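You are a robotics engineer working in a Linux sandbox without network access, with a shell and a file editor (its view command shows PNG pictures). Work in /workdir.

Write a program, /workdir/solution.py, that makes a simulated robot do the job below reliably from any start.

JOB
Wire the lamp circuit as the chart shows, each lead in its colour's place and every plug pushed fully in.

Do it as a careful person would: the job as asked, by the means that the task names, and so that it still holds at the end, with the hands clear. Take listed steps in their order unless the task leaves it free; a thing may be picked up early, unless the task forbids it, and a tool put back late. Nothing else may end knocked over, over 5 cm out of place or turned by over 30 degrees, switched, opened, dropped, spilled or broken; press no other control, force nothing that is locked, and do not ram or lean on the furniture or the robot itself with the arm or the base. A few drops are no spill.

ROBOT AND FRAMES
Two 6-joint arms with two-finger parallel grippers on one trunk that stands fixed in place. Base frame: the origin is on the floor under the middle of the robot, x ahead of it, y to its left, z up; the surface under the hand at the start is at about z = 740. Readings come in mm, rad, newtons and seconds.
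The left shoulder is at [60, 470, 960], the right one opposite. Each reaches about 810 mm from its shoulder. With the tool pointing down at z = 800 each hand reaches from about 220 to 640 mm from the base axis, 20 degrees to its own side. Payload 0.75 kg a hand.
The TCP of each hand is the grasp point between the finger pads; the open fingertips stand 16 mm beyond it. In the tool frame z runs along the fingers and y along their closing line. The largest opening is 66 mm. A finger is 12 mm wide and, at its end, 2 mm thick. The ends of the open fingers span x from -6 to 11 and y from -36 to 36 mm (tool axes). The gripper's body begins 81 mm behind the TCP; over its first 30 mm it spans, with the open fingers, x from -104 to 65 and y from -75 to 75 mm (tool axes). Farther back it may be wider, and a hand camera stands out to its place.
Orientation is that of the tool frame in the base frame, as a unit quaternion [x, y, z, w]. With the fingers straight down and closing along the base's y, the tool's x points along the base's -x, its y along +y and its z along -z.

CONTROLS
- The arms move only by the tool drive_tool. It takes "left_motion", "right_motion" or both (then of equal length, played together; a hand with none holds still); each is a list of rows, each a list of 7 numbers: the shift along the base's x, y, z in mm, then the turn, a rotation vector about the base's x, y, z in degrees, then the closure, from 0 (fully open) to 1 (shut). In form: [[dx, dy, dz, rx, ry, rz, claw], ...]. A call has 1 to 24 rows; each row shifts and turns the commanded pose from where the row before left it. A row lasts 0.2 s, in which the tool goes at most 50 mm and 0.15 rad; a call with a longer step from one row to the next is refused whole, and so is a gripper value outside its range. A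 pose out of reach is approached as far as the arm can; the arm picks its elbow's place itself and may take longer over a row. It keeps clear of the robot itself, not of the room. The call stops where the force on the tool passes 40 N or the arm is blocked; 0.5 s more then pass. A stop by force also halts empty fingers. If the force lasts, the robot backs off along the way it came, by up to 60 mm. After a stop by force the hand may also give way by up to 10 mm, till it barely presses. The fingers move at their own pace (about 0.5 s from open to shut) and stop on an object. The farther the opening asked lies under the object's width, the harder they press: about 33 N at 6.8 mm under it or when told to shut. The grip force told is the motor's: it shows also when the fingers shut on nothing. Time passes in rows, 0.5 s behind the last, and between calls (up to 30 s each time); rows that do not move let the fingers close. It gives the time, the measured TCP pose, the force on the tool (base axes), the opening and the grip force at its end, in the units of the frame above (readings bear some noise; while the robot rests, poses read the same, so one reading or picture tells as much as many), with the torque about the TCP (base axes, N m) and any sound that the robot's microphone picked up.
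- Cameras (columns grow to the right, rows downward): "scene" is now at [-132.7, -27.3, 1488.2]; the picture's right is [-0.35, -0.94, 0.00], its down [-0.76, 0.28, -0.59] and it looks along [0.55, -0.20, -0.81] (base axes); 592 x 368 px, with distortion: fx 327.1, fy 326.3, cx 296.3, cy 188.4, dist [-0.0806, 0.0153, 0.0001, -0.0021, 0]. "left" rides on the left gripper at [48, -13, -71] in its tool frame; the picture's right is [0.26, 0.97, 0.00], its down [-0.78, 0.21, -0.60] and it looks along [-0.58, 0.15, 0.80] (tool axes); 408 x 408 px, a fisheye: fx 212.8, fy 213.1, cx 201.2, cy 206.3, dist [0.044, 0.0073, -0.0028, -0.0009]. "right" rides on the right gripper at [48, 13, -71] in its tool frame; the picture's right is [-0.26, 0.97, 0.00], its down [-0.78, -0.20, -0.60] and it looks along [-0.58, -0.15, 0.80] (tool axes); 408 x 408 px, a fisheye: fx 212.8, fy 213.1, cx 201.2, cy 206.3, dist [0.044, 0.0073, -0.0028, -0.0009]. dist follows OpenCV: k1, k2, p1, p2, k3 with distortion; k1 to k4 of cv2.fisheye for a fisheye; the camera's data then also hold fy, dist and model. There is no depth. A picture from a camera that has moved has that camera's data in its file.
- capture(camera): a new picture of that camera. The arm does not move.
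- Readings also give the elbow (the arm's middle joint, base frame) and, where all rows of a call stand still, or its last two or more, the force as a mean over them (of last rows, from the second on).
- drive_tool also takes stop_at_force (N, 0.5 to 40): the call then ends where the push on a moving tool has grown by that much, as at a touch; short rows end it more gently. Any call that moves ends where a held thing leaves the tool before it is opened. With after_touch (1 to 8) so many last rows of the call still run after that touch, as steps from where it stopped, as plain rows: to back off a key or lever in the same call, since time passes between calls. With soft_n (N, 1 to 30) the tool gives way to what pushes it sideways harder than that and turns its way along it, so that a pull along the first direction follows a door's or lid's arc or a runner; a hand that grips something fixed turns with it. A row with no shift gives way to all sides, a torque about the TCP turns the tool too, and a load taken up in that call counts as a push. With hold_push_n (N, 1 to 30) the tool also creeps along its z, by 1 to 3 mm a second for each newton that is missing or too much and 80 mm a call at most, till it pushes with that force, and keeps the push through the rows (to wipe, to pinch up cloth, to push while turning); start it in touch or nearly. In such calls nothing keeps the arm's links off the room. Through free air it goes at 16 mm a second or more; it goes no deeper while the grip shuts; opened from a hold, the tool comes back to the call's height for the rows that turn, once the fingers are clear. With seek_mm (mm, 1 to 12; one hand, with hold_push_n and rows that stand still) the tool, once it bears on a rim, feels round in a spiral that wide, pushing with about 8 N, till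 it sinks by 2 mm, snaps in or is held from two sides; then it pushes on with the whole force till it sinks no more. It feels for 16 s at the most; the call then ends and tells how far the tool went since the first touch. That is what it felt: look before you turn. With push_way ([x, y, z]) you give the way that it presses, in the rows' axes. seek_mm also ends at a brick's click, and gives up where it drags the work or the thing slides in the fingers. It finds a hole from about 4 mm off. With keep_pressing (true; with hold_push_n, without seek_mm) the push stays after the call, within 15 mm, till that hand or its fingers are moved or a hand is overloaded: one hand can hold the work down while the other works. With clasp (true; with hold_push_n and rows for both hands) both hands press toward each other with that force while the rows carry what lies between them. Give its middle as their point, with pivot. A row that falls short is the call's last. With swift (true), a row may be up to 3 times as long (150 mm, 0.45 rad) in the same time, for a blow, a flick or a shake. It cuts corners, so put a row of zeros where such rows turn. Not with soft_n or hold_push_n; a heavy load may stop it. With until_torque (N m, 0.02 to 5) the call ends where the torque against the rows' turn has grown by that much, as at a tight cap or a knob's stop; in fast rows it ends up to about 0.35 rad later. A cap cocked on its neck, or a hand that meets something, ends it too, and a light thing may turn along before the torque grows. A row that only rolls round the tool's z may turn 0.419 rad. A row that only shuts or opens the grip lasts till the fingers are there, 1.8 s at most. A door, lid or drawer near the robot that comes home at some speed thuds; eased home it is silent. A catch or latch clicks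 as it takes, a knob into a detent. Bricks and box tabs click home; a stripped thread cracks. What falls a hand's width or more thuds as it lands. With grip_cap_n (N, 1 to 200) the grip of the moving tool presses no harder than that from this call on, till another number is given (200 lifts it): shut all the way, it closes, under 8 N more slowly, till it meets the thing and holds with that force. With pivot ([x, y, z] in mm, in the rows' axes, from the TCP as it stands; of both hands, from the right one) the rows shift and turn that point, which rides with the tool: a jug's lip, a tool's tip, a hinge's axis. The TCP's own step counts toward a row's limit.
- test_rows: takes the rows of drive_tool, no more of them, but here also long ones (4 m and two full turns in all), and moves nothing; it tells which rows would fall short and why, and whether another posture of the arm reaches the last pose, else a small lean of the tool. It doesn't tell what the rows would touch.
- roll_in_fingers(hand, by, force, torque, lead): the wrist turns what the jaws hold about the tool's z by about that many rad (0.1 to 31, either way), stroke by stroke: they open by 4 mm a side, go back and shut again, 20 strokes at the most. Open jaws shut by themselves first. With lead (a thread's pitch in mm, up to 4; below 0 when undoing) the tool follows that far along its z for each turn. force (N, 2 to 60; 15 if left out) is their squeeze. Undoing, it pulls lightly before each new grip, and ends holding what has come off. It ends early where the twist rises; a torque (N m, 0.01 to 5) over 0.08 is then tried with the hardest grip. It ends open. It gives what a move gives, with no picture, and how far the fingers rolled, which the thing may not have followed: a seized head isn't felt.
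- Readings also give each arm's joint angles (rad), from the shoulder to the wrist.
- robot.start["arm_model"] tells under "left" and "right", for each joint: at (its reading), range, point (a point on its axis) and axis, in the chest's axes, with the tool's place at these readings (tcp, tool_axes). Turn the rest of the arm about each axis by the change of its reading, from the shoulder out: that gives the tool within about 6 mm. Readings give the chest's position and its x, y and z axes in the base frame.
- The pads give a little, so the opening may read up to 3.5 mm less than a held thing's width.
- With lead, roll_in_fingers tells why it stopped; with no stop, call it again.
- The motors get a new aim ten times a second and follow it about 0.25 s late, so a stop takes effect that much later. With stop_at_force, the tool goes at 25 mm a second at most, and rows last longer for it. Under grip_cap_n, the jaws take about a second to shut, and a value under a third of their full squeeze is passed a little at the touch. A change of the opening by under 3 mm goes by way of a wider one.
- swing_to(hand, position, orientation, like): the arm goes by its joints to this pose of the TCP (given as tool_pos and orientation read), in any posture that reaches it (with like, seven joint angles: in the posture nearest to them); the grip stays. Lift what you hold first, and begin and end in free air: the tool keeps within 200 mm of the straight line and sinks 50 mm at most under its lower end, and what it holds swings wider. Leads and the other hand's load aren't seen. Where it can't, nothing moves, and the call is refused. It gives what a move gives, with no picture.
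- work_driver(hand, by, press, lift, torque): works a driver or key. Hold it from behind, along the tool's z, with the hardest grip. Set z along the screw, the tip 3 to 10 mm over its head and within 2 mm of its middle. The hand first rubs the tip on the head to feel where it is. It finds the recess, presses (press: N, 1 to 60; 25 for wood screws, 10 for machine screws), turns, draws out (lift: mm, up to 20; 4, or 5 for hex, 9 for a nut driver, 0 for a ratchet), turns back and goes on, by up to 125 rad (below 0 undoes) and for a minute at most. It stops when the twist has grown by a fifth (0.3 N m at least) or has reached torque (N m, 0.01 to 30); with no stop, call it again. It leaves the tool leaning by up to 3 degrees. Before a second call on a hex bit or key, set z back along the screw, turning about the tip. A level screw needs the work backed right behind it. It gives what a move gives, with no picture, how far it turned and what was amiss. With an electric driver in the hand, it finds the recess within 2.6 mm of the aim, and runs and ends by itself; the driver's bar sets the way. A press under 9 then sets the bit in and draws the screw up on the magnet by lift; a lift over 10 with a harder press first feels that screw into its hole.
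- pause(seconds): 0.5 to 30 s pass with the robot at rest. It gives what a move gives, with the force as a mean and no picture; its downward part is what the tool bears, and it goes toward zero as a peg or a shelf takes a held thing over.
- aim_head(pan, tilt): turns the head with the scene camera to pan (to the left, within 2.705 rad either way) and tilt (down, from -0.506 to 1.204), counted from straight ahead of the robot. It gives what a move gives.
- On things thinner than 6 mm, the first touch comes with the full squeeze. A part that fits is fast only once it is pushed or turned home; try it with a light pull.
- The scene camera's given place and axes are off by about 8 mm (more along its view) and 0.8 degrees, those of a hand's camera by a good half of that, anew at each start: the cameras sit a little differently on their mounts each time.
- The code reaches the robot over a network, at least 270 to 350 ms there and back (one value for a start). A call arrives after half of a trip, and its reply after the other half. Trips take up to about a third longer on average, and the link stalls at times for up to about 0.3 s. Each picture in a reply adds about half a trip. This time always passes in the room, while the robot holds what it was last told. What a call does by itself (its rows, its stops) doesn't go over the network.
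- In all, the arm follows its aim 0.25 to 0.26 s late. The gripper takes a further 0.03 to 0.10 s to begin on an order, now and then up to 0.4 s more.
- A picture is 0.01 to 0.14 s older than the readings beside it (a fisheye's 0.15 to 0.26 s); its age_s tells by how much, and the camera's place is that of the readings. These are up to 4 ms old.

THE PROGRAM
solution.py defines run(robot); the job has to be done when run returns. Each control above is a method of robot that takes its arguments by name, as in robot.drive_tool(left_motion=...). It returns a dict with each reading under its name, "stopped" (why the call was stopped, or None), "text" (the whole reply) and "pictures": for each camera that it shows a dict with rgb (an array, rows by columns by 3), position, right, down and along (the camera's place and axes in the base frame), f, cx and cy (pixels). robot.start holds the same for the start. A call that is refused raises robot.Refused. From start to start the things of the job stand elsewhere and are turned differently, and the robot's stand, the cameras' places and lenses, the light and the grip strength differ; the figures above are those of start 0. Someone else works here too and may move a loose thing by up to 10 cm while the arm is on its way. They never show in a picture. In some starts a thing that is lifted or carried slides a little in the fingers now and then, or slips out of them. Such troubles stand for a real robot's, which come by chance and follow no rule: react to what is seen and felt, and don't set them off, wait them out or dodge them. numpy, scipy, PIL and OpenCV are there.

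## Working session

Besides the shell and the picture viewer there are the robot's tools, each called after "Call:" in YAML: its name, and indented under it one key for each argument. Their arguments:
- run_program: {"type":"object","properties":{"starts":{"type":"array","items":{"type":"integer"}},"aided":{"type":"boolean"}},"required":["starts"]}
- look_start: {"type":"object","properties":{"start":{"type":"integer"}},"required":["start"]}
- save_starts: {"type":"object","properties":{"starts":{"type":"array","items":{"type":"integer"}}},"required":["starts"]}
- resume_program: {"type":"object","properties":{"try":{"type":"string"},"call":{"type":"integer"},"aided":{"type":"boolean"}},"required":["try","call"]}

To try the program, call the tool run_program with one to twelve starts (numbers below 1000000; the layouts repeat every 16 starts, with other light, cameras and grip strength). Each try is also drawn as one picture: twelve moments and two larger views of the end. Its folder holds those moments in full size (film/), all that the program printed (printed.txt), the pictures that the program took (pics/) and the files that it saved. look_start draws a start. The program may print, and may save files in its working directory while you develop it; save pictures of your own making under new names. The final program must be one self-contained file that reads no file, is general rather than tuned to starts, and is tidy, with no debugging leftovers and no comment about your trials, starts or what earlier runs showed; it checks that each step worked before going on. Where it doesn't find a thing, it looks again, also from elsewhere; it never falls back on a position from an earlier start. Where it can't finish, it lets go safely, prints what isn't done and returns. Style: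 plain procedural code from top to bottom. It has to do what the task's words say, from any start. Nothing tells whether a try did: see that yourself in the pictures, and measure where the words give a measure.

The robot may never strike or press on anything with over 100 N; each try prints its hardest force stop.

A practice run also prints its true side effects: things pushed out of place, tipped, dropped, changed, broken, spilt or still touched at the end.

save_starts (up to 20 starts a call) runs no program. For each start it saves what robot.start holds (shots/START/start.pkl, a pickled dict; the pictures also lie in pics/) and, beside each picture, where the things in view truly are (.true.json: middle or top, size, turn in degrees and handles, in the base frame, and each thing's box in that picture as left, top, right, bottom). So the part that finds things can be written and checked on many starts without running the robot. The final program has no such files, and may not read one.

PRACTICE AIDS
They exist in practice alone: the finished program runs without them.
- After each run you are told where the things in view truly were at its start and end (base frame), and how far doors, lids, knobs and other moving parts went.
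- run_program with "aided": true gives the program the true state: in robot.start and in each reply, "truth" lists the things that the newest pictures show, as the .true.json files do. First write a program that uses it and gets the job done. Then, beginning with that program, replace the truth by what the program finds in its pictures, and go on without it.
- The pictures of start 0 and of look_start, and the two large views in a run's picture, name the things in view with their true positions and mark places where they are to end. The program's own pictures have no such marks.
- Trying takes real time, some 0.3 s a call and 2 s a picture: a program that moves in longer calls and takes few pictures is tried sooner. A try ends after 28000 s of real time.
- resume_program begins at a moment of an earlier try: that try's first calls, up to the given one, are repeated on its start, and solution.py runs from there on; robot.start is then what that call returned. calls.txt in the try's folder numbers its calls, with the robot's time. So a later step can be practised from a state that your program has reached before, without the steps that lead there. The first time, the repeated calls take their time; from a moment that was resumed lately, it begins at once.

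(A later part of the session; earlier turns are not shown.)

View /workdir/tmp/a.png

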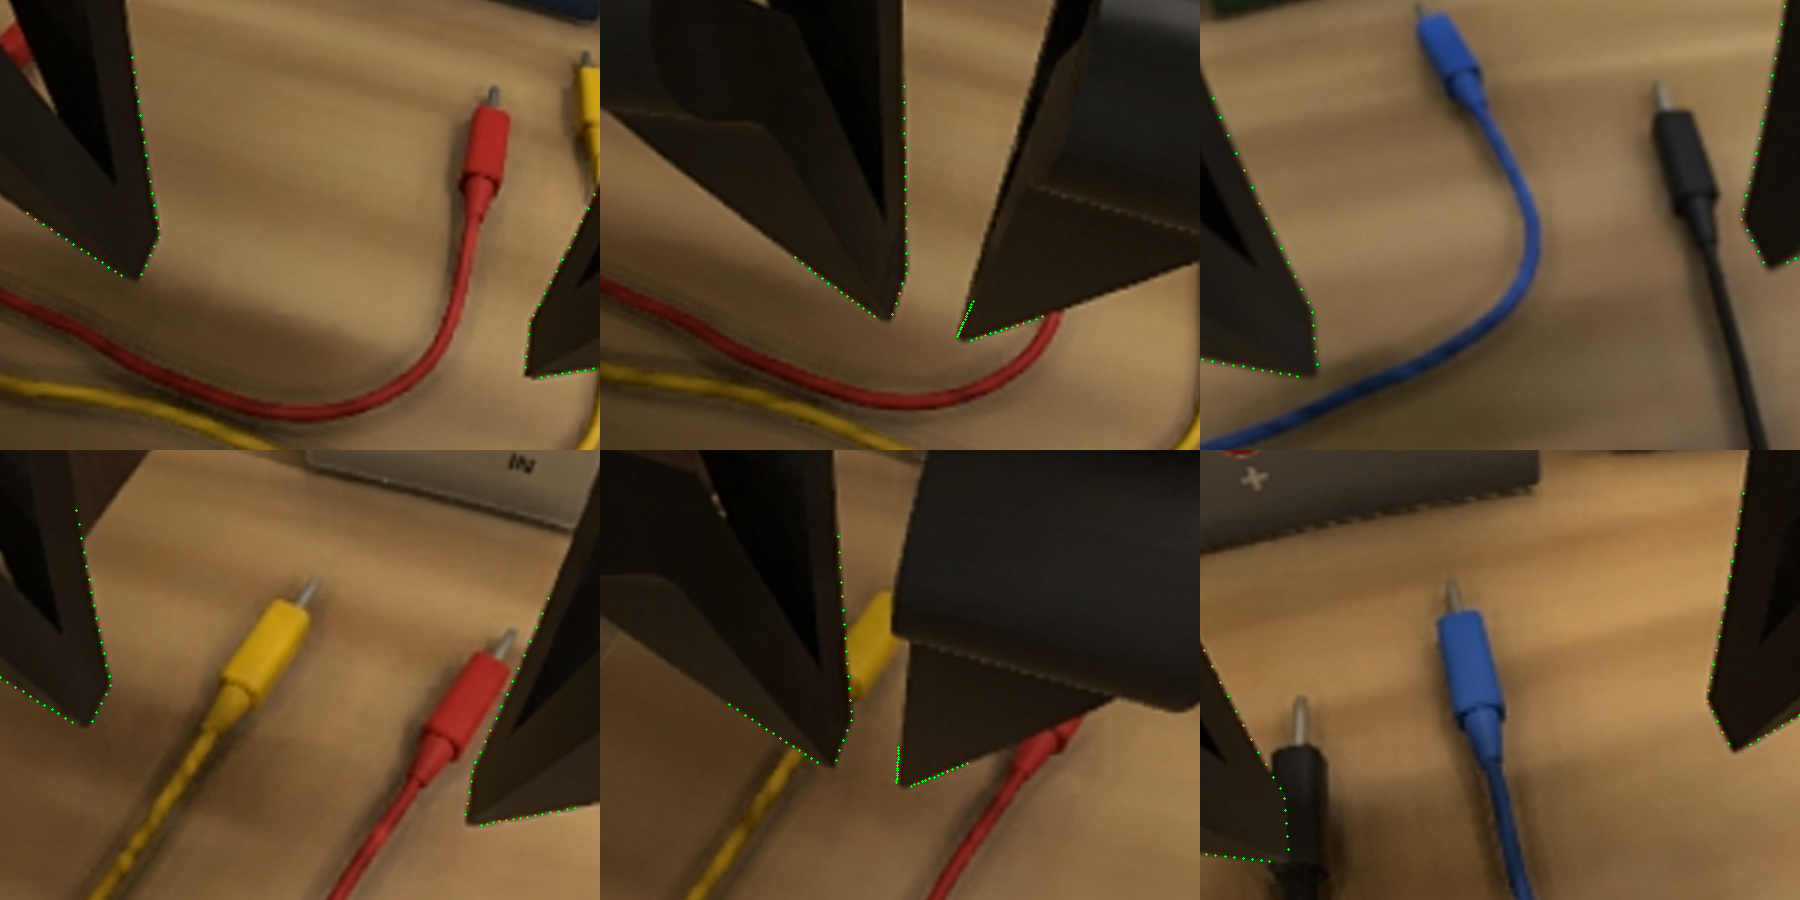

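```bash
cd /workdir && ls -la && cat lib0.py && cat fing.py && cat exp_head.py
```

```text
total 68
drwxr-xr-x  7 agent agent 4096 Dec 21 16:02 .
drwxr-xr-x 22 root  root  4096 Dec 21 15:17 ..
-rw-r--r--  1 agent agent  998 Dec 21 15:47 an1.py
-rw-r--r--  1 agent agent 2113 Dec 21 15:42 exp_head.py
-rw-r--r--  1 agent agent 4351 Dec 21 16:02 fing.py
-rw-r--r--  1 agent agent 5184 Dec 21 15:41 fit0.py
-rw-r--r--  1 agent agent 1862 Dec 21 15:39 lib0.py
-rw-r--r--  1 agent agent  727 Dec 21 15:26 mont.py
drwxr-xr-x  2 agent agent 4096 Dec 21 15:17 pics
drwxr-xr-x 10 agent agent 4096 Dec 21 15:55 runs
drwxr-xr-x 18 agent agent 4096 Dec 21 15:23 shots
-rw-r--r--  1 agent agent 4873 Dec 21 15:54 solution.py
drwxr-xr-x  3 agent agent 4096 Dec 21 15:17 start0
drwxr-xr-x  2 agent agent 4096 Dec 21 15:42 tmp
import numpy as np, cv2, pickle, json
from scipy.spatial.transform import Rotation as Rot
J=[0,1,3,4,5,6]
def fk(m,q):
    R=np.eye(3);t=np.zeros(3);ax=[];pt=[]
    for k,j in enumerate(J):
        a=np.array(m['axis'][j]);a=a/np.linalg.norm(a);p=np.array(m['point'][j])+[0,0,960]
        ax.append(R@a);pt.append(R@p+t)
        Q=Rot.from_rotvec(a*(q[k]-m['at'][j])).as_matrix()
        t=t+R@(p-Q@p);R=R@Q
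    P=R@(np.array(m['tcp'])+[0,0,960])+t
    T=R@Rot.from_matrix(np.array(m['tool_axes']).T).as_matrix()
    Jm=np.array([np.r_[np.cross(a,P-p),a] for a,p in zip(ax,pt)]).T
    return P,T,Jm
def ik(m,P,T,q):
    q=np.array(q,float)
    for i in range(20):
        p,t,Jm=fk(m,q)
        e=np.r_[P-p,Rot.from_matrix(T@t.T).as_rotvec()]
        q+=np.linalg.solve(Jm,e)
        if np.abs(e).max()<1e-6:break
    return q
def Rt(yaw,tilt):
    return (Rot.from_euler('z',yaw,degrees=True)*Rot.from_euler('y',180-tilt,degrees=True)).as_matrix()
def project(cam,X):
    """X in camera axes"""
    X=np.asarray(X,float);k=cam['dist']
    if cam['model']=='fisheye':
        r=np.hypot(X[...,0],X[...,1])+1e-9;t=np.arctan2(r,X[...,2]);t2=t*t
        s=t*(1+t2*(k[0]+t2*(k[1]+t2*(k[2]+t2*k[3]))))/r
        x,y=X[...,0]*s,X[...,1]*s
    else:
        a,b=X[...,0]/X[...,2],X[...,1]/X[...,2];r2=a*a+b*b;s=1+r2*(k[0]+r2*(k[1]+r2*k[4]))
        x=a*s+2*k[2]*a*b+k[3]*(r2+2*a*a);y=b*s+k[2]*(r2+2*b*b)+2*k[3]*a*b
    return np.stack([cam['f']*x+cam['cx'],cam['fy']*y+cam['cy']],-1)
def campose(c):
    return np.array(c['position'],float),Rot.from_matrix(np.array([c['right'],c['down'],c['along']]).T).as_matrix()
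def sample(im,uv):
    return cv2.remap(im,uv[...,0].astype(np.float32),uv[...,1].astype(np.float32),cv2.INTER_CUBIC)
def boxframe(t):
    Rb=Rot.from_euler('z',t['yaw']+90,degrees=True).as_matrix()
    return np.r_[t['centre'][:2],740]+Rb@[-60,0,0],Rb
from lib0 import *
from scipy.optimize import least_squares
from scipy.ndimage import gaussian_filter1d
np.set_printoptions(precision=2,suppress=True,linewidth=200)
def nominal(h):
    s=-1 if h=='left' else 1
    return np.array([48.,12.7*s,-71.5]),Rot.from_rotvec([-31.2,-24,72.4] if s<0 else [-25.7,-33.3,100.8],degrees=True).as_matrix()
def segs(g,w,p):
    out=[]
    for s in(1,-1):
        f=lambda x,y,z:np.array([x,s*(w/2+y),z])
        mid=f(0,1,8)
        sees_inner=s*p[1]<w/2
        out.append((f(g[0]+2*g[1],g[2]+2*g[3],14),f(g[0]+22*g[1],g[2]+22*g[3],-6),mid,s))
        if sees_inner:
            out.append((f(-g[4]-2*g[5],g[6],14),f(-g[4]-32*g[5],g[6]+32*g[7],-16),mid,s))
            out.append((f(-4,g[6],16),f(4,g[6],16),f(0,8,8),s))
        else:
            out.append((f(g[0]+2*g[1],g[6],14),f(g[0]+22*g[1],g[6]+22*g[7],-6),f(0,8,8),s))
    return out
def pts(g,w,p0):
    X=[];T=[];M=[];S=[]
    for a,b,m,s in segs(g,w,p0):
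        n=14 if abs(a[2]-b[2])>1 else 5
        X+=list(np.linspace(a,b,n));T+=[(b-a)/np.linalg.norm(b-a)]*n;M+=[m]*n;S+=[s]*n
    return map(np.array,(X,T,M,S))
def normals(c,p,R,X,T,M):
    u=project(c,(X-p)@R);t=project(c,(X+T-p)@R)-u;n=np.c_[-t[:,1],t[:,0]];n/=np.linalg.norm(n,axis=1)[:,None]
    n*=np.sign(((u-project(c,(M-p)@R))*n).sum(1))[:,None]
    return u,n
def trace(im,u,n,rng):
    s=np.arange(-rng-2,rng+2.01,.25)
    pr=sample(im,u[:,None]+s[None,:,None]*n[:,None]);g=gaussian_filter1d(pr,3,axis=1,order=1)*4
    j=g[:,8:-8].argmax(1)+8;i=np.arange(len(u));a,b,c=g[i,j-1],g[i,j],g[i,j+1]
    ok=(b>=a)&(b>=c)&(b>6)
    return u+n*(s[j]+.125*(a-c)/np.minimum(a-2*b+c,-1e-6))[:,None]*ok[:,None],ok
def pose(h,v):
    p,R=nominal(h);return p+v[:3],Rot.from_rotvec(v[3:],degrees=True).as_matrix()@R
def rob(e):return np.sign(e)*np.sqrt(np.log1p(e*e))
def calib(h,c,w,g):
    p,R=nominal(h);im=c['rgb'].astype(np.float32).mean(2)
    X,T,M,S=pts(g,w,p);u,n=normals(c,p,R,X,T,M)
    L=cv2.GaussianBlur(np.log(im+15),(0,0),1.5);gx,gy=cv2.Sobel(L,-1,1,0)/8,cv2.Sobel(L,-1,0,1)/8
    d=np.stack(np.meshgrid(np.arange(-9,9.1,.75),np.arange(-9,9.1,.75),np.arange(-15,15.1,1.5)),-1).reshape(-1,3)@R.T
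    U=project(c,(X[None]-p-d[:,None])@R)
    sc=np.minimum(sample(gx,U)*n[:,0]+sample(gy,U)*n[:,1],.15).mean(1)
    v=np.r_[d[sc.argmax()],0,0,0]
    for rng in(3,2):
        u,n=normals(c,*pose(h,v),X,T,M);q,ok=trace(im,u,n,rng)
        def f(v):
            p,R=pose(h,v);return np.r_[rob(((project(c,(X-p)@R)-q)*n).sum(1)[ok]/.5),v[:3]/5,v[3:]/.3]
        v=least_squares(f,v).x
    return v,sc.max(),ok.mean(),np.median(abs(f(v)[:-6]))
if __name__=='__main__':
    g=np.array([6,.2,2,.55,6,.2,0,0]);D=[]
    for st in(5,8,15):
        L=pickle.load(open(f'runs/007_start{st}/log.pkl','rb'))
        for h in('left','right'):
            D.append((h,[(L[i][2]['pictures'][h],L[i-1][2][h+'_gripper_width']) for i in range(len(L)) if L[i][0]=='fing' and h in L[i][2].get('pictures',{})]))
    for it in range(4):
        V=[calib(h,*d[0],g)[0] for h,d in D] if it<2 else V
        obs=[]
        for (h,d),v in zip(D,V):
            for c,w in d[:3]:
                p0=pose(h,v)[0]
                X,T,M,S=pts(g,w,p0);u,n=normals(c,*pose(h,v),X,T,M);q,ok=trace(c['rgb'].astype(np.float32).mean(2),u,n,8 if it<2 else 2)
                obs.append((p0,q,n,ok))
        def f(x):
            g=x[:8];r=[[(g[0]-6)/.2,(g[4]-6)/.5]];k=0
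            for (h,d),v in zip(D,x[8:].reshape(-1,6)):
                p,R=pose(h,v);r.append(np.r_[v[:3]/5,v[3:]/.3])
                for c,w in d[:3]:
                    p0,q,n,ok=obs[k];k+=1;X=list(pts(g,w,p0))[0]
                    r.append(rob(((project(c,(X-p)@R)-q)*n).sum(1)[ok]/.5))
            return np.concatenate(r)
        x=least_squares(f,np.r_[g,np.ravel(V)]).x;g=x[:8];V=x[8:].reshape(-1,6);print(np.round(g,3).tolist(),np.median(abs(f(x))))
    ims=[]
    for (h,d),v in zip(D,V):
        print(h,v,calib(h,*d[0],g)[0],calib(h,*d[1],g)[0])
        for c,w in d[::3]:
            im=cv2.resize(c['rgb'][:,:,::-1],None,fx=3,fy=3,interpolation=cv2.INTER_CUBIC);p,R=pose(h,v)
            for u in project(c,(list(pts(g,w,p))[0]-p)@R):cv2.circle(im,tuple(((u+.5)*3-.5).round().astype(int)),1,(0,255,0),-1)
            ims.append(im[::-1,::-1][400:850,300:900])
    cv2.imwrite('tmp/a.png',np.vstack([np.hstack(ims[0:3]),np.hstack(ims[8:11])]))
import numpy as np, pickle, time, cv2
from scipy.spatial.transform import Rotation as Rot
LOG=[];CMD={};LAST={};RB=[None]
np.set_printoptions(precision=1,suppress=True,linewidth=200)
def Rt(yaw,tilt):
    return Rot.from_euler('z',yaw,degrees=True)*Rot.from_euler('y',180-tilt,degrees=True)
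def init(robot):
    RB[0]=robot;s=robot.start;LAST.update(s)
    for h in('left','right'):
        CMD[h]=[np.array(s[h+'_tool_pos']),Rot.from_quat(s[h+'_orientation']),0.0]
    LOG.append(('start',None,s))
def rows(p0,R0,p1,R1,g,step=35,still=0):
    d=np.array(p1,float)-p0; rv=(R1*R0.inv()).as_rotvec()
    n=int(max(1,np.ceil(np.linalg.norm(d)/step),np.ceil(np.linalg.norm(rv)/0.12)))
    return [[float(x) for x in list(d/n)+list(np.degrees(rv)/n)+[g]]]*n+[[0,0,0,0,0,0,g]]*still
def go(h,p1=None,R1=None,g=None,tag='',step=35,still=0,quiet=False,**kw):
    p,R,g0=CMD[h]
    p1=p if p1 is None else np.array(p1,float);R1=R if R1 is None else R1;g=g0 if g is None else g
    r=RB[0].drive_tool(**{h+'_motion':rows(p,R,p1,R1,g,step,still)},**kw)
    CMD[h]=[p1,R1,g];LAST.update(r)
    if r['stopped'] and 'now the measured' in r['stopped']: CMD[h]=[np.array(r[h+'_tool_pos']),Rot.from_quat(r[h+'_orientation']),g]
    LOG.append((tag,(h,p1,R1.as_matrix(),g),r))
    if not quiet: print(len(LOG)-1,tag,'pos',r[h+'_tool_pos'],'err',np.array(r[h+'_tool_pos'])-p1,(Rot.from_quat(r[h+'_orientation'])*R1.inv()).as_rotvec(degrees=True),'F',r[h+'_wrist_force'],'w',r[h+'_gripper_width'],r[h+'_finger_force'],r['stopped'] or '')
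    return r
def cap(c,tag='cap'):
    r=RB[0].capture(camera=c);LOG.append((tag,None,r));return r
def save(): pickle.dump(LOG,open('log.pkl','wb'))

def thing(r,name,near):
    c=[t for t in r['truth'] if t['name']==name]
    return min(c,key=lambda t:np.linalg.norm(np.array(t['centre'])[:2]-np.array(near)[:2])) if c else None
def show(r,name,h,extra=()):
    t=thing(r,name,LAST[h+'_tool_pos'])
    print('     truth',t and (t['centre'],t['yaw'],t['tilt'],t['foot_top_z']),[(x['centre'],x['yaw']) for x in r['truth'] if x['name'] in extra],LAST.get('sound'),LAST.get('sounds'))
    return t
```

```bash
cd /workdir && cat fit0.py && cat solution.py && cat mont.py
```

```text
from lib0 import *
from scipy.optimize import least_squares
from scipy.ndimage import gaussian_filter1d
RED,BLK,YEL,BLU=(125,25,15),(22,19,15),(150,110,12),(30,55,105)
BOX={'switch box':dict(w=104,h=80,gap=22.5,face=(130,118,90),rings=(YEL,YEL),win=None),
 'battery supply':dict(w=130,h=110,gap=25,face=(30,42,58),rings=(RED,BLK),win=(32,64.5,86)),
 'ammeter':dict(w=130,h=125,gap=25,face=(62,57,52),rings=(RED,BLK),win=(46,61.5,104)),
 'lamp box':dict(w=104,h=80,gap=22.5,face=(34,58,32),rings=(BLU,BLU),win=None)}
SZ=42
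def ring_tpl(face,col,s):
    n=int(10.5*s);g=(np.arange((2*n+1)*4)-((2*n+1)*4-1)/2)/4/s
    r=np.hypot(*np.meshgrid(g,g))[...,None]
    t=np.where(r<2.2,(30,22,15),np.where(r<3.0,(85,75,60),np.where(r<7.7,col,np.where(r<8.2,(125,115,95),face)))).astype(np.float32)
    return cv2.GaussianBlur(cv2.resize(t,(2*n+1,2*n+1),interpolation=cv2.INTER_AREA),(0,0),0.6*s)
def flat(c,p,R,y0,z0,hw,hh,s):
    y,z=np.meshgrid(y0+hw-np.arange(int(2*hw*s)+1)/s,z0+hh-np.arange(int(2*hh*s)+1)/s)
    X=np.stack([0*y,y,z],-1)
    return sample(c['rgb'],project(c,(X-p)@R)).astype(np.float32),X
def ncc(im,t):
    n=t.shape[0]//2
    return cv2.copyMakeBorder(cv2.matchTemplate(im,t,cv2.TM_CCOEFF_NORMED),n,n,n,n,cv2.BORDER_CONSTANT,value=-1)
def coarse(c,p,R,b):
    im,X=flat(c,p,R,0,SZ,85,55,1)
    best=(-9,)
    for s in(0.78,0.85,0.92,1,1.08,1.17):
        m=[ncc(im,ring_tpl(b['face'],k,s)) for k in b['rings']]
        for dx in range(int(2*b['gap']*s*0.95),int(2*b['gap']*s*1.05)+2):
            for dy in range(-7,8):
                t=m[0]+np.roll(m[1],(-dy,-dx),(0,1))
                i=np.unravel_index(t.argmax(),t.shape)
                if t[i]>best[0] and i[1]+dx<t.shape[1] and 0<=i[0]+dy<t.shape[0]:best=(t[i],X[i],X[i[0]+dy,i[1]+dx])
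    return best[0]/2,[project(c,(x-p)@R) for x in best[1:]]
def fine(c,p,R,b,k,rng=3):
    im,X=flat(c,p,R,b['gap']*(1-2*k),SZ,11+rng,11+rng,3)
    m=ncc(im,ring_tpl(b['face'],b['rings'][k],3));i,j=np.unravel_index(m.argmax(),m.shape)
    d=lambda a,b_,c_:0.5*(a-c_)/(a-2*b_+c_)
    x=X[i,j]-np.array([0,d(*m[i,j-1:j+2]),d(*m[i-1:i+2,j])])/3
    return m[i,j],project(c,(x-p)@R)
def lines(b):
    w,h=b['w']/2,b['h'];L=[('l',(w,12),(w,h-8),0),('r',(-w,12),(-w,h-8),0),('t',(w-8,h),(8-w,h),0)]
    if b['win']:
        a,z0,z1=b['win']
        L+=[('wl',(a,z0+3),(a,z1-3),-1),('wr',(-a,z0+3),(-a,z1-3),1),('wt',(a-3,z1),(3-a,z1),1),('wb',(a-3,z0),(3-a,z0),-1)]
    return L
def edges(c,p,R,b,rng):
    out=[];im=np.log(c['rgb'].astype(np.float32)+20)
    for name,a,e,pol in lines(b):
        a=np.r_[0,a];e=np.r_[0,e];n=int(np.linalg.norm(e-a)/4)+1
        X=np.linspace(a,e,n);t=(e-a)/np.linalg.norm(e-a);nr=np.cross([1,0,0],t)
        s=np.arange(-rng-1,rng+1.01,0.25)
        pr=np.mean([sample(im,project(c,(X[:,None]+s[None,:,None]*nr+t*k-p)@R)) for k in(-1.5,-.5,.5,1.5)],0)
        g=gaussian_filter1d(pr,2.5,axis=1,order=1)*4
        g=np.linalg.norm(g,axis=2) if pol==0 else np.maximum(pol*g.sum(2)/1.7,0)
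        for x,gg in zip(X,g):
            j=gg[4:-4].argmax()+4
            if gg[j]>0.06 and gg[j]>=gg[j-1] and gg[j]>=gg[j+1]:
                o=s[j]+0.125*(gg[j-1]-gg[j+1])/(gg[j-1]-2*gg[j]+gg[j+1])
                u=project(c,(x+o*nr-p)@R);tt=project(c,(x+o*nr+t-p)@R)-u;tt/=np.linalg.norm(tt)
                out.append((name,x,u,np.array([-tt[1],tt[0]]),nr))
    return out
def solve(c,p0,R0,p,R,pts,ed):
    def pose(v):return p0+v[:3],Rot.from_rotvec(v[3:]/200).as_matrix()@R0
    if ed: X=np.array([e[1] for e in ed]);U=np.array([e[2] for e in ed]);N=np.array([e[3] for e in ed])
    def f(v):
        p,R=pose(v);r=[v[:3]/20,v[3:]/12]
        for x,u in pts:r.append((project(c,(x-p)@R)-u)/0.15)
        if ed:
            e=((project(c,(X-p)@R)-U)*N).sum(1)/0.5
            r.append(np.sign(e)*np.sqrt(np.log1p(e*e)))
        return np.concatenate(r)
    return pose(least_squares(f,np.r_[p-p0,Rot.from_matrix(R@R0.T).as_rotvec()*200]).x)
def fit(c,t):
    b=BOX[t['name']];o,Rb=boxframe(t);p,R=campose(c);p0,R0=p,R=Rb.T@(p-o),Rb.T@R
    sc,u=coarse(c,p,R,b);S=[np.array([0,b['gap']*k,SZ]) for k in(1,-1)]
    p,R=solve(c,p0,R0,p,R,list(zip(S,u)),[])
    for rng in(5,3,2):
        f=[fine(c,p,R,b,k) for k in(0,1)]
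        ed=edges(c,p,R,b,rng);pts=[(s,x[1]) for s,x in zip(S,f)]
        p,R=solve(c,p0,R0,p,R,pts,ed)
    return o+Rb@p,Rb@R,[x[0] for x in f],pts,ed,(p,R)
if __name__=='__main__':
    np.set_printoptions(precision=1,suppress=True,linewidth=200)
    L=pickle.load(open('runs/004_start5/log.pkl','rb'))
    T={x['name']:x for x in L[0][2]['truth']};ims=[];D=[]
    for i,(tag,_,r) in enumerate(L):
        if tag in T and r.get('pictures'):
            c=list(r['pictures'].values())[0];p,R=campose(c)
            p1,R1,sc,pts,ed,(pb,Rb)=fit(c,T[tag])
            res={}
            for n,x,u,N,nr in ed:
                a=project(c,(x-pb)@Rb);g=(project(c,(x+nr-pb)@Rb)-a)@N
                res.setdefault(n,[]).append((u-a)@N/g)
            print(i,tag[:6],np.round(sc,2).tolist(),p1-p,Rot.from_matrix(R1@R.T).as_rotvec(degrees=True),{k:round(float(np.median(v)),2) for k,v in res.items()})
            D.append((i,tag,c,pts,ed,pb,Rb,sc))
    pickle.dump(D,open('tmp/D.pkl','wb'))
import numpy as np, pickle, time, cv2
from scipy.spatial.transform import Rotation as Rot
LOG=[];CMD={};LAST={};RB=[None]
np.set_printoptions(precision=1,suppress=True,linewidth=200)
def Rt(yaw,tilt):
    return Rot.from_euler('z',yaw,degrees=True)*Rot.from_euler('y',180-tilt,degrees=True)
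def init(robot):
    RB[0]=robot;s=robot.start;LAST.update(s)
    for h in('left','right'):
        CMD[h]=[np.array(s[h+'_tool_pos']),Rot.from_quat(s[h+'_orientation']),0.0]
    LOG.append(('start',None,s))
def rows(p0,R0,p1,R1,g,step=35,still=0):
    d=np.array(p1,float)-p0; rv=(R1*R0.inv()).as_rotvec()
    n=int(max(1,np.ceil(np.linalg.norm(d)/step),np.ceil(np.linalg.norm(rv)/0.12)))
    return [[float(x) for x in list(d/n)+list(np.degrees(rv)/n)+[g]]]*n+[[0,0,0,0,0,0,g]]*still
def go(h,p1=None,R1=None,g=None,tag='',step=35,still=0,quiet=False,**kw):
    p,R,g0=CMD[h]
    p1=p if p1 is None else np.array(p1,float);R1=R if R1 is None else R1;g=g0 if g is None else g
    r=RB[0].drive_tool(**{h+'_motion':rows(p,R,p1,R1,g,step,still)},**kw)
    CMD[h]=[p1,R1,g];LAST.update(r)
    if r['stopped'] and 'now the measured' in r['stopped']: CMD[h]=[np.array(r[h+'_tool_pos']),Rot.from_quat(r[h+'_orientation']),g]
    LOG.append((tag,(h,p1,R1.as_matrix(),g),r))
    if not quiet: print(len(LOG)-1,tag,'pos',r[h+'_tool_pos'],'err',np.array(r[h+'_tool_pos'])-p1,(Rot.from_quat(r[h+'_orientation'])*R1.inv()).as_rotvec(degrees=True),'F',r[h+'_wrist_force'],'w',r[h+'_gripper_width'],r[h+'_finger_force'],r['stopped'] or '')
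    return r
def cap(c,tag='cap'):
    r=RB[0].capture(camera=c);LOG.append((tag,None,r));return r
def save(): pickle.dump(LOG,open('log.pkl','wb'))

def thing(r,name,near):
    c=[t for t in r['truth'] if t['name']==name]
    return min(c,key=lambda t:np.linalg.norm(np.array(t['centre'])[:2]-np.array(near)[:2])) if c else None
def show(r,name,h,extra=()):
    t=thing(r,name,LAST[h+'_tool_pos'])
    print('     truth',t and (t['centre'],t['yaw'],t['tilt'],t['foot_top_z']),[(x['centre'],x['yaw']) for x in r['truth'] if x['name'] in extra],LAST.get('sound'),LAST.get('sounds'))
    return t
J=[0,1,3,4,5,6]
def fk(m,q):
    R=np.eye(3);t=np.zeros(3);ax=[];pt=[]
    for k,j in enumerate(J):
        a=np.array(m['axis'][j]);a=a/np.linalg.norm(a);p=np.array(m['point'][j])+[0,0,960]
        ax.append(R@a);pt.append(R@p+t)
        Q=Rot.from_rotvec(a*(q[k]-m['at'][j])).as_matrix()
        t=t+R@(p-Q@p);R=R@Q
    P=R@(np.array(m['tcp'])+[0,0,960])+t
    T=R@Rot.from_matrix(np.array(m['tool_axes']).T).as_matrix()
    Jm=np.array([np.r_[np.cross(a,P-p),a] for a,p in zip(ax,pt)]).T
    return P,T,Jm
def ik(m,P,T,q):
    q=np.array(q,float)
    for i in range(20):
        p,t,Jm=fk(m,q)
        e=np.r_[P-p,Rot.from_matrix(T@t.T).as_rotvec()]
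        q+=np.linalg.solve(Jm,e)
        if np.abs(e).max()<1e-6:break
    return q
def run(robot):
    init(robot);rng=np.random.default_rng(1)
    T={x['name']:x for x in robot.start['truth']}
    bx=T['battery supply']['centre'][0]-60;by=T['battery supply']['centre'][1]
    go('right',[330,-380,1000],Rt(0,0))
    robot.aim_head(pan=0,tilt=0.9)
    for h,sg in(('left',1),('right',-1)):
        m=robot.start['arm_model'][h]
        q=lambda:np.array(LAST[h+'_joint angles'])[J]
        def ok(p,R):
            w=np.array(p)-R.apply([0,0,200])
            return np.linalg.norm(w-[60,470*sg,960])<575
        go(h,[330,200*sg,950],Rt(0,0))
        for x,tl in((270,0),(270,10),(280,20),(300,20),(320,20),(300,30),(320,30),(340,30)):
            p,R,_=CMD[h];R1=Rt(0,tl)
            a=np.array([x+100,200*sg,760]);b=np.array([x,200*sg,760])
            if h=='left':print(x,tl,robot.test_rows(**{h+'_motion':[list(a-p)+list((R1*R.inv()).as_rotvec(degrees=True))+[0.],list(b-a)+[0,0,0,0]]}))
        go(h,[310,170*sg,800],Rt(0,0))
        for g in(0,0.3,0.6,0.83):
            go(h,g=g,tag='fing',still=1);cap(h,'fing')
        go(h,[330,200*sg,850],Rt(0,20),0)
        n=0
        while n<13:
            tl=rng.uniform(10,40)
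            p=np.array([bx-rng.uniform(50,160),(rng.uniform(by-150,by+170) if sg>0 else rng.uniform(by-330,by)),rng.uniform(790,880) if n%2 else rng.uniform(785,810)])
            R=Rot.from_euler('x',rng.uniform(-10,10)-sg*10*(n%3==0),degrees=True)*Rt(rng.uniform(-20,20),tl)
            if not ok(p,R) or p[0]<335 or (tl<22 and p[0]>bx-100):continue
            w=p-R.apply([0,0,200])
            qq=ik(m,p,R.as_matrix(),q())
            if qq[4]<0.35:continue
            go(h,p,R,tag='view',still=1);cap(h,'view');n+=1
        p=np.array([bx-60,(by+25 if sg>0 else by-270),795]);R=Rt(0,25)
        go(h,p,R,tag='jt');qc=ik(m,p,R.as_matrix(),q())
        for i in range(24):
            P,Tt,_=fk(m,qc+rng.normal(0,1,6)*[.012,.02,.02,.02,.02,.02])
            go(h,P,Rot.from_matrix(Tt),tag='jt',still=1)
        go(h,[330,380*sg,1000],Rt(0,0))
    cap('scene')
    save()
import sys,cv2,numpy as np,glob
# usage: mont.py out cols scale files...
out,cols,sc=sys.argv[1],int(sys.argv[2]),float(sys.argv[3])
ims=[]
for f in sys.argv[4:]:
    im=cv2.imread(f)
    if im.shape[0]==im.shape[1] and ('left' in f or 'right' in f): im=im[::-1,::-1].copy()
    im=cv2.resize(im,None,fx=sc,fy=sc,interpolation=cv2.INTER_CUBIC if sc>=1 else cv2.INTER_AREA)
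    cv2.putText(im,f.split('/')[-1][:-4],(3,14),0,0.5,(255,255,255),1)
    ims.append(im)
h=max(i.shape[0] for i in ims);w=max(i.shape[1] for i in ims)
ims=[cv2.copyMakeBorder(i,0,h-i.shape[0],0,w-i.shape[1],0) for i in ims]
while len(ims)%cols: ims.append(ims[0]*0)
cv2.imwrite(out,np.vstack([np.hstack(ims[i:i+cols]) for i in range(0,len(ims),cols)]))
```

```bash
cd /workdir && ls runs runs/007_start5 runs/007_start5/pics runs/006_start5/pics runs/005_start5/pics shots/0 shots/0/pics && python3 -c "
import pickle,json
s=pickle.load(open('shots/0/start.pkl','rb'))
print(s.keys())
print(json.dumps(s['arm_model']))
print({k:(v if k!='rgb' else v.shape) for k,v in s['pictures']['scene'].items()})
print({k:(v if k!='rgb' else v.shape) for k,v in s['pictures']['left'].items()})
print(open('shots/0/pics/000_scene.true.json').read()[:3000])
"
```

```text
runs:
002_start1
003_start0
004_start5
005_start5
006_start5
007_start15
007_start5
007_start8

runs/005_start5/pics:
000_left.json
000_left.png
000_right.json
000_right.png
000_scene.json
000_scene.png
003_right.json
003_right.png
006_right.json
006_right.png
008_right.json
008_right.png
010_right.json
010_right.png
014_right.json
014_right.png
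017_right.json
017_right.png
021_right.json
021_right.png
024_right.json
024_right.png
028_right.json
028_right.png
031_right.json
031_right.png
035_right.json
035_right.png
038_right.json
038_right.png
041_right.json
041_right.png
043_right.json
043_right.png

runs/006_start5/pics:
022_right.json
022_right.png
025_right.json
025_right.png
030_right.json
030_right.png
034_right.json
034_right.png
038_right.json
038_right.png
045_right.json
045_right.png
055_right.json
055_right.png
059_right.json
059_right.png
061_right.json
061_right.png

runs/007_start5:
calls.txt
film
film.png
log.pkl
pics
printed.txt
solution.py

runs/007_start5/pics:
000_left.json
000_left.png
000_right.json
000_right.png
000_scene.json
000_scene.png
016_left.json
016_left.png
018_left.json
018_left.png
020_left.json
020_left.png
023_left.json
023_left.png
026_left.json
026_left.png
029_left.json
029_left.png
031_left.json
031_left.png
033_left.json
033_left.png
036_left.json
036_left.png
038_left.json
038_left.png
040_left.json
040_left.png
043_left.json
043_left.png
045_left.json
045_left.png
047_left.json
047_left.png
050_left.json
050_left.png
052_left.json
052_left.png
054_left.json
054_left.png
090_right.json
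090_right.png
093_right.json
093_right.png
095_right.json
095_right.png
098_right.json
098_right.png
101_right.json
101_right.png
104_right.json
104_right.png
106_right.json
106_right.png
108_right.json
108_right.png
111_right.json
111_right.png
113_right.json
113_right.png
115_right.json
115_right.png
118_right.json
118_right.png
120_right.json
120_right.png
122_right.json
122_right.png
125_right.json
125_right.png
127_right.json
127_right.png
129_right.json
129_right.png
160_scene.json
160_scene.png

shots/0:
pics
start.pkl

shots/0/pics:
000_left.json
000_left.png
000_left.true.json
000_right.json
000_right.png
000_right.true.json
000_scene.json
000_scene.png
000_scene.true.json
dict_keys(['stopped', 'text', 'time_s', 'left_tool_pos', 'left_orientation', 'left_wrist_force', 'left_moment', 'left_gripper_width', 'left_finger_force', 'left_joint angles', 'left_elbow', 'right_tool_pos', 'right_orientation', 'right_wrist_force', 'right_moment', 'right_gripper_width', 'right_finger_force', 'right_joint angles', 'right_elbow', 'chest position', 'chest axes', 'head pan, tilt', 'pictures', 'arm_model'])
{"left": {"at": [0.90548, 0.29339, 0.0, 1.3844, 0.0007, 1.4872, 0.90007], "range": [[-3.05433, 3.05433], [-1.81514, 1.22173], [0.0, 0.0], [0.03491, 3.10669], [-3.05433, 3.05433], [-1.8326, 2.19911], [-3.05433, 3.05433]], "point": [[60.0, 470.0, -48.1], [60.0, 470.0, 0.0], [60.0, 470.0, 0.0], [148.7, 356.9, 270.0], [271.5, 200.5, 248.6], [332.9, 122.3, 237.9], [331.3, 124.1, 133.2]], "axis": [[0.0, 0.0, -1.0], [0.7867, 0.6173, 0.0], [0.0, 0.0, 0.0], [0.7867, 0.6173, 0.0], [-0.6138, 0.7822, 0.1068], [0.7867, 0.6174, -0.0007], [0.015, -0.018, 0.9997]], "slides": [false, false, false, false, false, false, false], "tcp": [330.0, 125.8, 38.2], "tool_axes": [[-0.9999, 0.0044, 0.0143],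 [0.0046, 0.9998, 0.0179], [-0.0142, 0.018, -0.9997]]}, "right": {"at": [0.88855, 0.20298, 0.0, 1.29486, 0.0014, 1.66592, 0.88523], "range": [[-3.05433, 3.05433], [-1.81514, 1.22173], [0.0, 0.0], [0.03491, 3.10669], [-3.05433, 3.05433], [-1.8326, 2.19911], [-3.05433, 3.05433]], "point": [[60.0, -470.0, -48.0], [60.0, -470.0, 0.0], [60.0, -470.0, 0.0], [134.9, -377.8, 281.8], [260.7, -222.9, 296.4], [323.6, -145.5, 303.7], [322.0, -147.2, 199.0]], "axis": [[0.0, 0.0, 1.0], [-0.7762, 0.6305, 0.0], [0.0, 0.0, 0.0], [-0.7762, 0.6305, 0.0], [0.6288, 0.7741, 0.0728], [-0.7762, 0.6304, 0.0014], [-0.015, -0.0164, -0.9998]], "slides": [false, false, false, false, false, false, false], "tcp": [320.6, -148.8, 104.0], "tool_axes": [[-0.9999, -0.0025, 0.0143], [-0.0027, 0.9999, -0.0163], [-0.0142, -0.0164, -0.9998]]}}
{'position': array([-132.7,  -27.3, 1488.2]), 'right': array([-0.3451, -0.9386,  0.    ]), 'down': array([-0.7607,  0.2797, -0.5857]), 'along': array([ 0.5497, -0.2021, -0.8105]), 'f': 327.1, 'cx': 296.3, 'cy': 188.4, 'fy': 326.3, 'dist': array([-0.0806,  0.0153,  0.0001, -0.0021,  0.    ]), 'model': 'radial', 'age_s': 0.037, 'rgb': (368, 592, 3)}
{'position': array([ 283. ,  111.7, 1070.4]), 'right': array([-0.2511,  0.9677,  0.0205]), 'down': array([0.7856, 0.1914, 0.5884]), 'along': array([ 0.5656,  0.1638, -0.8083]), 'f': 212.8, 'cx': 201.2, 'cy': 206.3, 'fy': 213.1, 'dist': array([ 0.044 ,  0.0073, -0.0028, -0.0009]), 'model': 'fisheye', 'age_s': 0.202, 'rgb': (408, 408, 3)}
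{"time_s": 0.0, "things": [{"name": "red test lead", "centre": [275.0, 137.0, 743.0], "corners": [[257.0, 70.0, 742.0], [310.0, 51.0, 746.0], [336.0, 209.0, 746.0], [278.0, 208.0, 742.0]], "top_z": 746.0, "box": [139, 234, 205, 269]}, {"name": "red banana plug", "centre": [364.0, 204.0, 746.0], "size": [12.0, 12.0, 59.0], "yaw": -99.0, "tilt": 90, "foot_top_z": [740.0, 752.0], "box": [137, 225, 144, 245]}, {"name": "red banana plug", "centre": [338.0, 46.0, 746.0], "size": [12.0, 12.0, 59.0], "yaw": -99.0, "tilt": 90, "foot_top_z": [740.0, 752.0], "box": [201, 215, 206, 235]}, {"name": "yellow test lead", "centre": [247.0, 108.0, 742.0], "corners": [[223.0, 227.0, 742.0], [230.0, -8.0, 742.0], [332.0, -17.0, 746.0], [327.0, 237.0, 746.0]], "top_z": 746.0, "box": [128, 219, 237, 291]}, {"name": "yellow banana plug", "centre": [356.0, 237.0, 746.0], "size": [12.0, 12.0, 59.0], "yaw": -89.0, "tilt": 90, "foot_top_z": [740.0, 752.0], "box": [124, 232, 131, 252]}, {"name": "yellow banana plug", "centre": [360.0, -17.0, 746.0], "size": [12.0, 12.0, 59.0], "yaw": -89.0, "tilt": 90, "foot_top_z": [740.0, 752.0], "box": [222, 202, 229, 220]}, {"name": "blue test lead", "centre": [277.0, -165.0, 743.0], "corners": [[249.0, -229.0, 742.0], [299.0, -256.0, 746.0], [346.0, -103.0, 746.0], [289.0, -96.0, 742.0]], "top_z": 746.0, "box": [257, 203, 319, 229]}, {"name": "blue banana plug", "centre": [374.0, -111.0, 746.0], "size": [12.0, 12.0, 59.0], "yaw": -107.0, "tilt": 90, "foot_top_z": [740.0, 752.0], "box": [256, 188, 261, 205]}, {"name": "blue banana plug", "centre": [326.0, -264.0, 746.0], "size": [12.0, 12.0, 59.0], "yaw": -107.0, "tilt": 90, "foot_top_z": [740.0, 752.0], "box": [314, 186, 320, 203]}, {"name": "black test lead", "centre": [266.0, -192.0, 742.0], "corners": [[246.0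, -311.0, 742.0], [345.0, -321.0, 746.0], [353.0, -67.0, 746.0], [252.0, -76.0, 742.0]], "top_z": 746.0, "box": [244, 183, 346, 241]}, {"name": "black banana plug", "centre": [381.0, -68.0, 746.0], "size": [12.0, 12.0, 59.0], "yaw": -92.0, "tilt": 90, "foot_top_z": [740.0, 752.0], "box": [239, 190, 246, 208]}, {"name": "black banana plug", "centre": [373.0, -322.0, 746.0], "size": [12.0, 12.0, 59.0], "yaw": -92.0, "tilt": 90, "foot_top_z": [740.0, 752.0], "box": [326, 168, 334, 184]}, {"name": "battery supply", "centre": [493.0, 55.0, 795.0], "size": [130.0, 120.0, 110.0], "yaw": -92.0, "tilt": 0, "foot_top_z": [740.0, 850.0], "box": [155, 135, 217, 203]}, {"name": "switch box", "centre": [500.0, 197.0, 780.0], "size": [104.0, 120.0, 80.0], "yaw": -90.0, "tilt": 0, "foot_top_z": [740.0, 820.0], "box": [108, 156, 160, 216]}, {"name": "ammeter", "centre": [500.0, -100.0, 802.0], "size": [130.0, 120.0, 125.0], "yaw": -90.0, "tilt": 0, "foot_top_z": [740.0, 865.0], "box": [208, 116, 270, 186]}, {"name": "lamp box", "centre": [500.0, -242.0, 800.0], "size": [104.0, 120.0, 120.0], "yaw": -90.0, "tilt": 0, "foot_top_z": [740.0, 860.0], "box": [264, 117, 312, 172]}]}
```

View /workdir/start0/pics/000_scene.png

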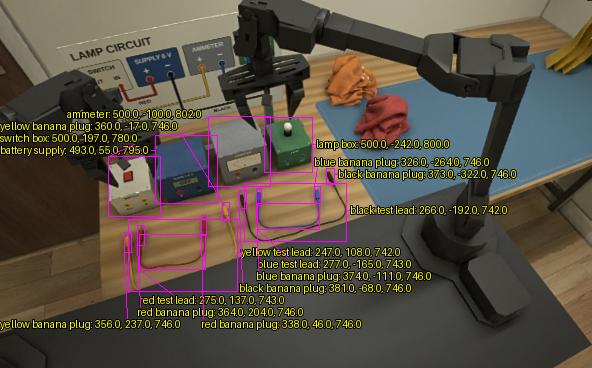

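```bash
cd /workdir && python3 mont.py tmp/a.png 3 1.5 runs/005_start5/pics/006_right.png runs/005_start5/pics/010_right.png runs/005_start5/pics/014_right.png runs/006_start5/pics/022_right.png runs/006_start5/pics/030_right.png runs/006_start5/pics/061_right.png; python3 mont.py tmp/b.png 4 1 runs/007_start5/pics/0{26,29,31,33,36,38,40,43}_left.png runs/007_start5/pics/1{01,04,06,08}_right.png; cat runs/005_start5/calls.txt | head -50
```

```text
1 1.9 s drive_tool
2 3.3 s drive_tool
3 3.7 s capture
4 6.4 s drive_tool
5 6.7 s capture
6 8.2 s drive_tool
7 8.5 s capture
8 10.1 s drive_tool
9 10.4 s capture
10 11.8 s drive_tool
11 13.3 s drive_tool
12 13.6 s capture
13 14.8 s drive_tool
14 16.2 s drive_tool
15 16.5 s capture
16 17.7 s drive_tool
17 19.1 s drive_tool
18 19.5 s capture
19 20.8 s drive_tool
20 22.0 s drive_tool
21 22.3 s capture
22 23.7 s drive_tool
23 24.9 s drive_tool
24 25.3 s capture
25 26.6 s drive_tool
26 27.9 s drive_tool
27 28.2 s capture
28 29.6 s drive_tool
29 30.8 s drive_tool
30 31.2 s capture
31 32.5 s drive_tool
32 33.8 s drive_tool
33 34.1 s capture
34 35.4 s drive_tool
35 35.8 s capture
36 37.1 s drive_tool
37 37.5 s capture
```

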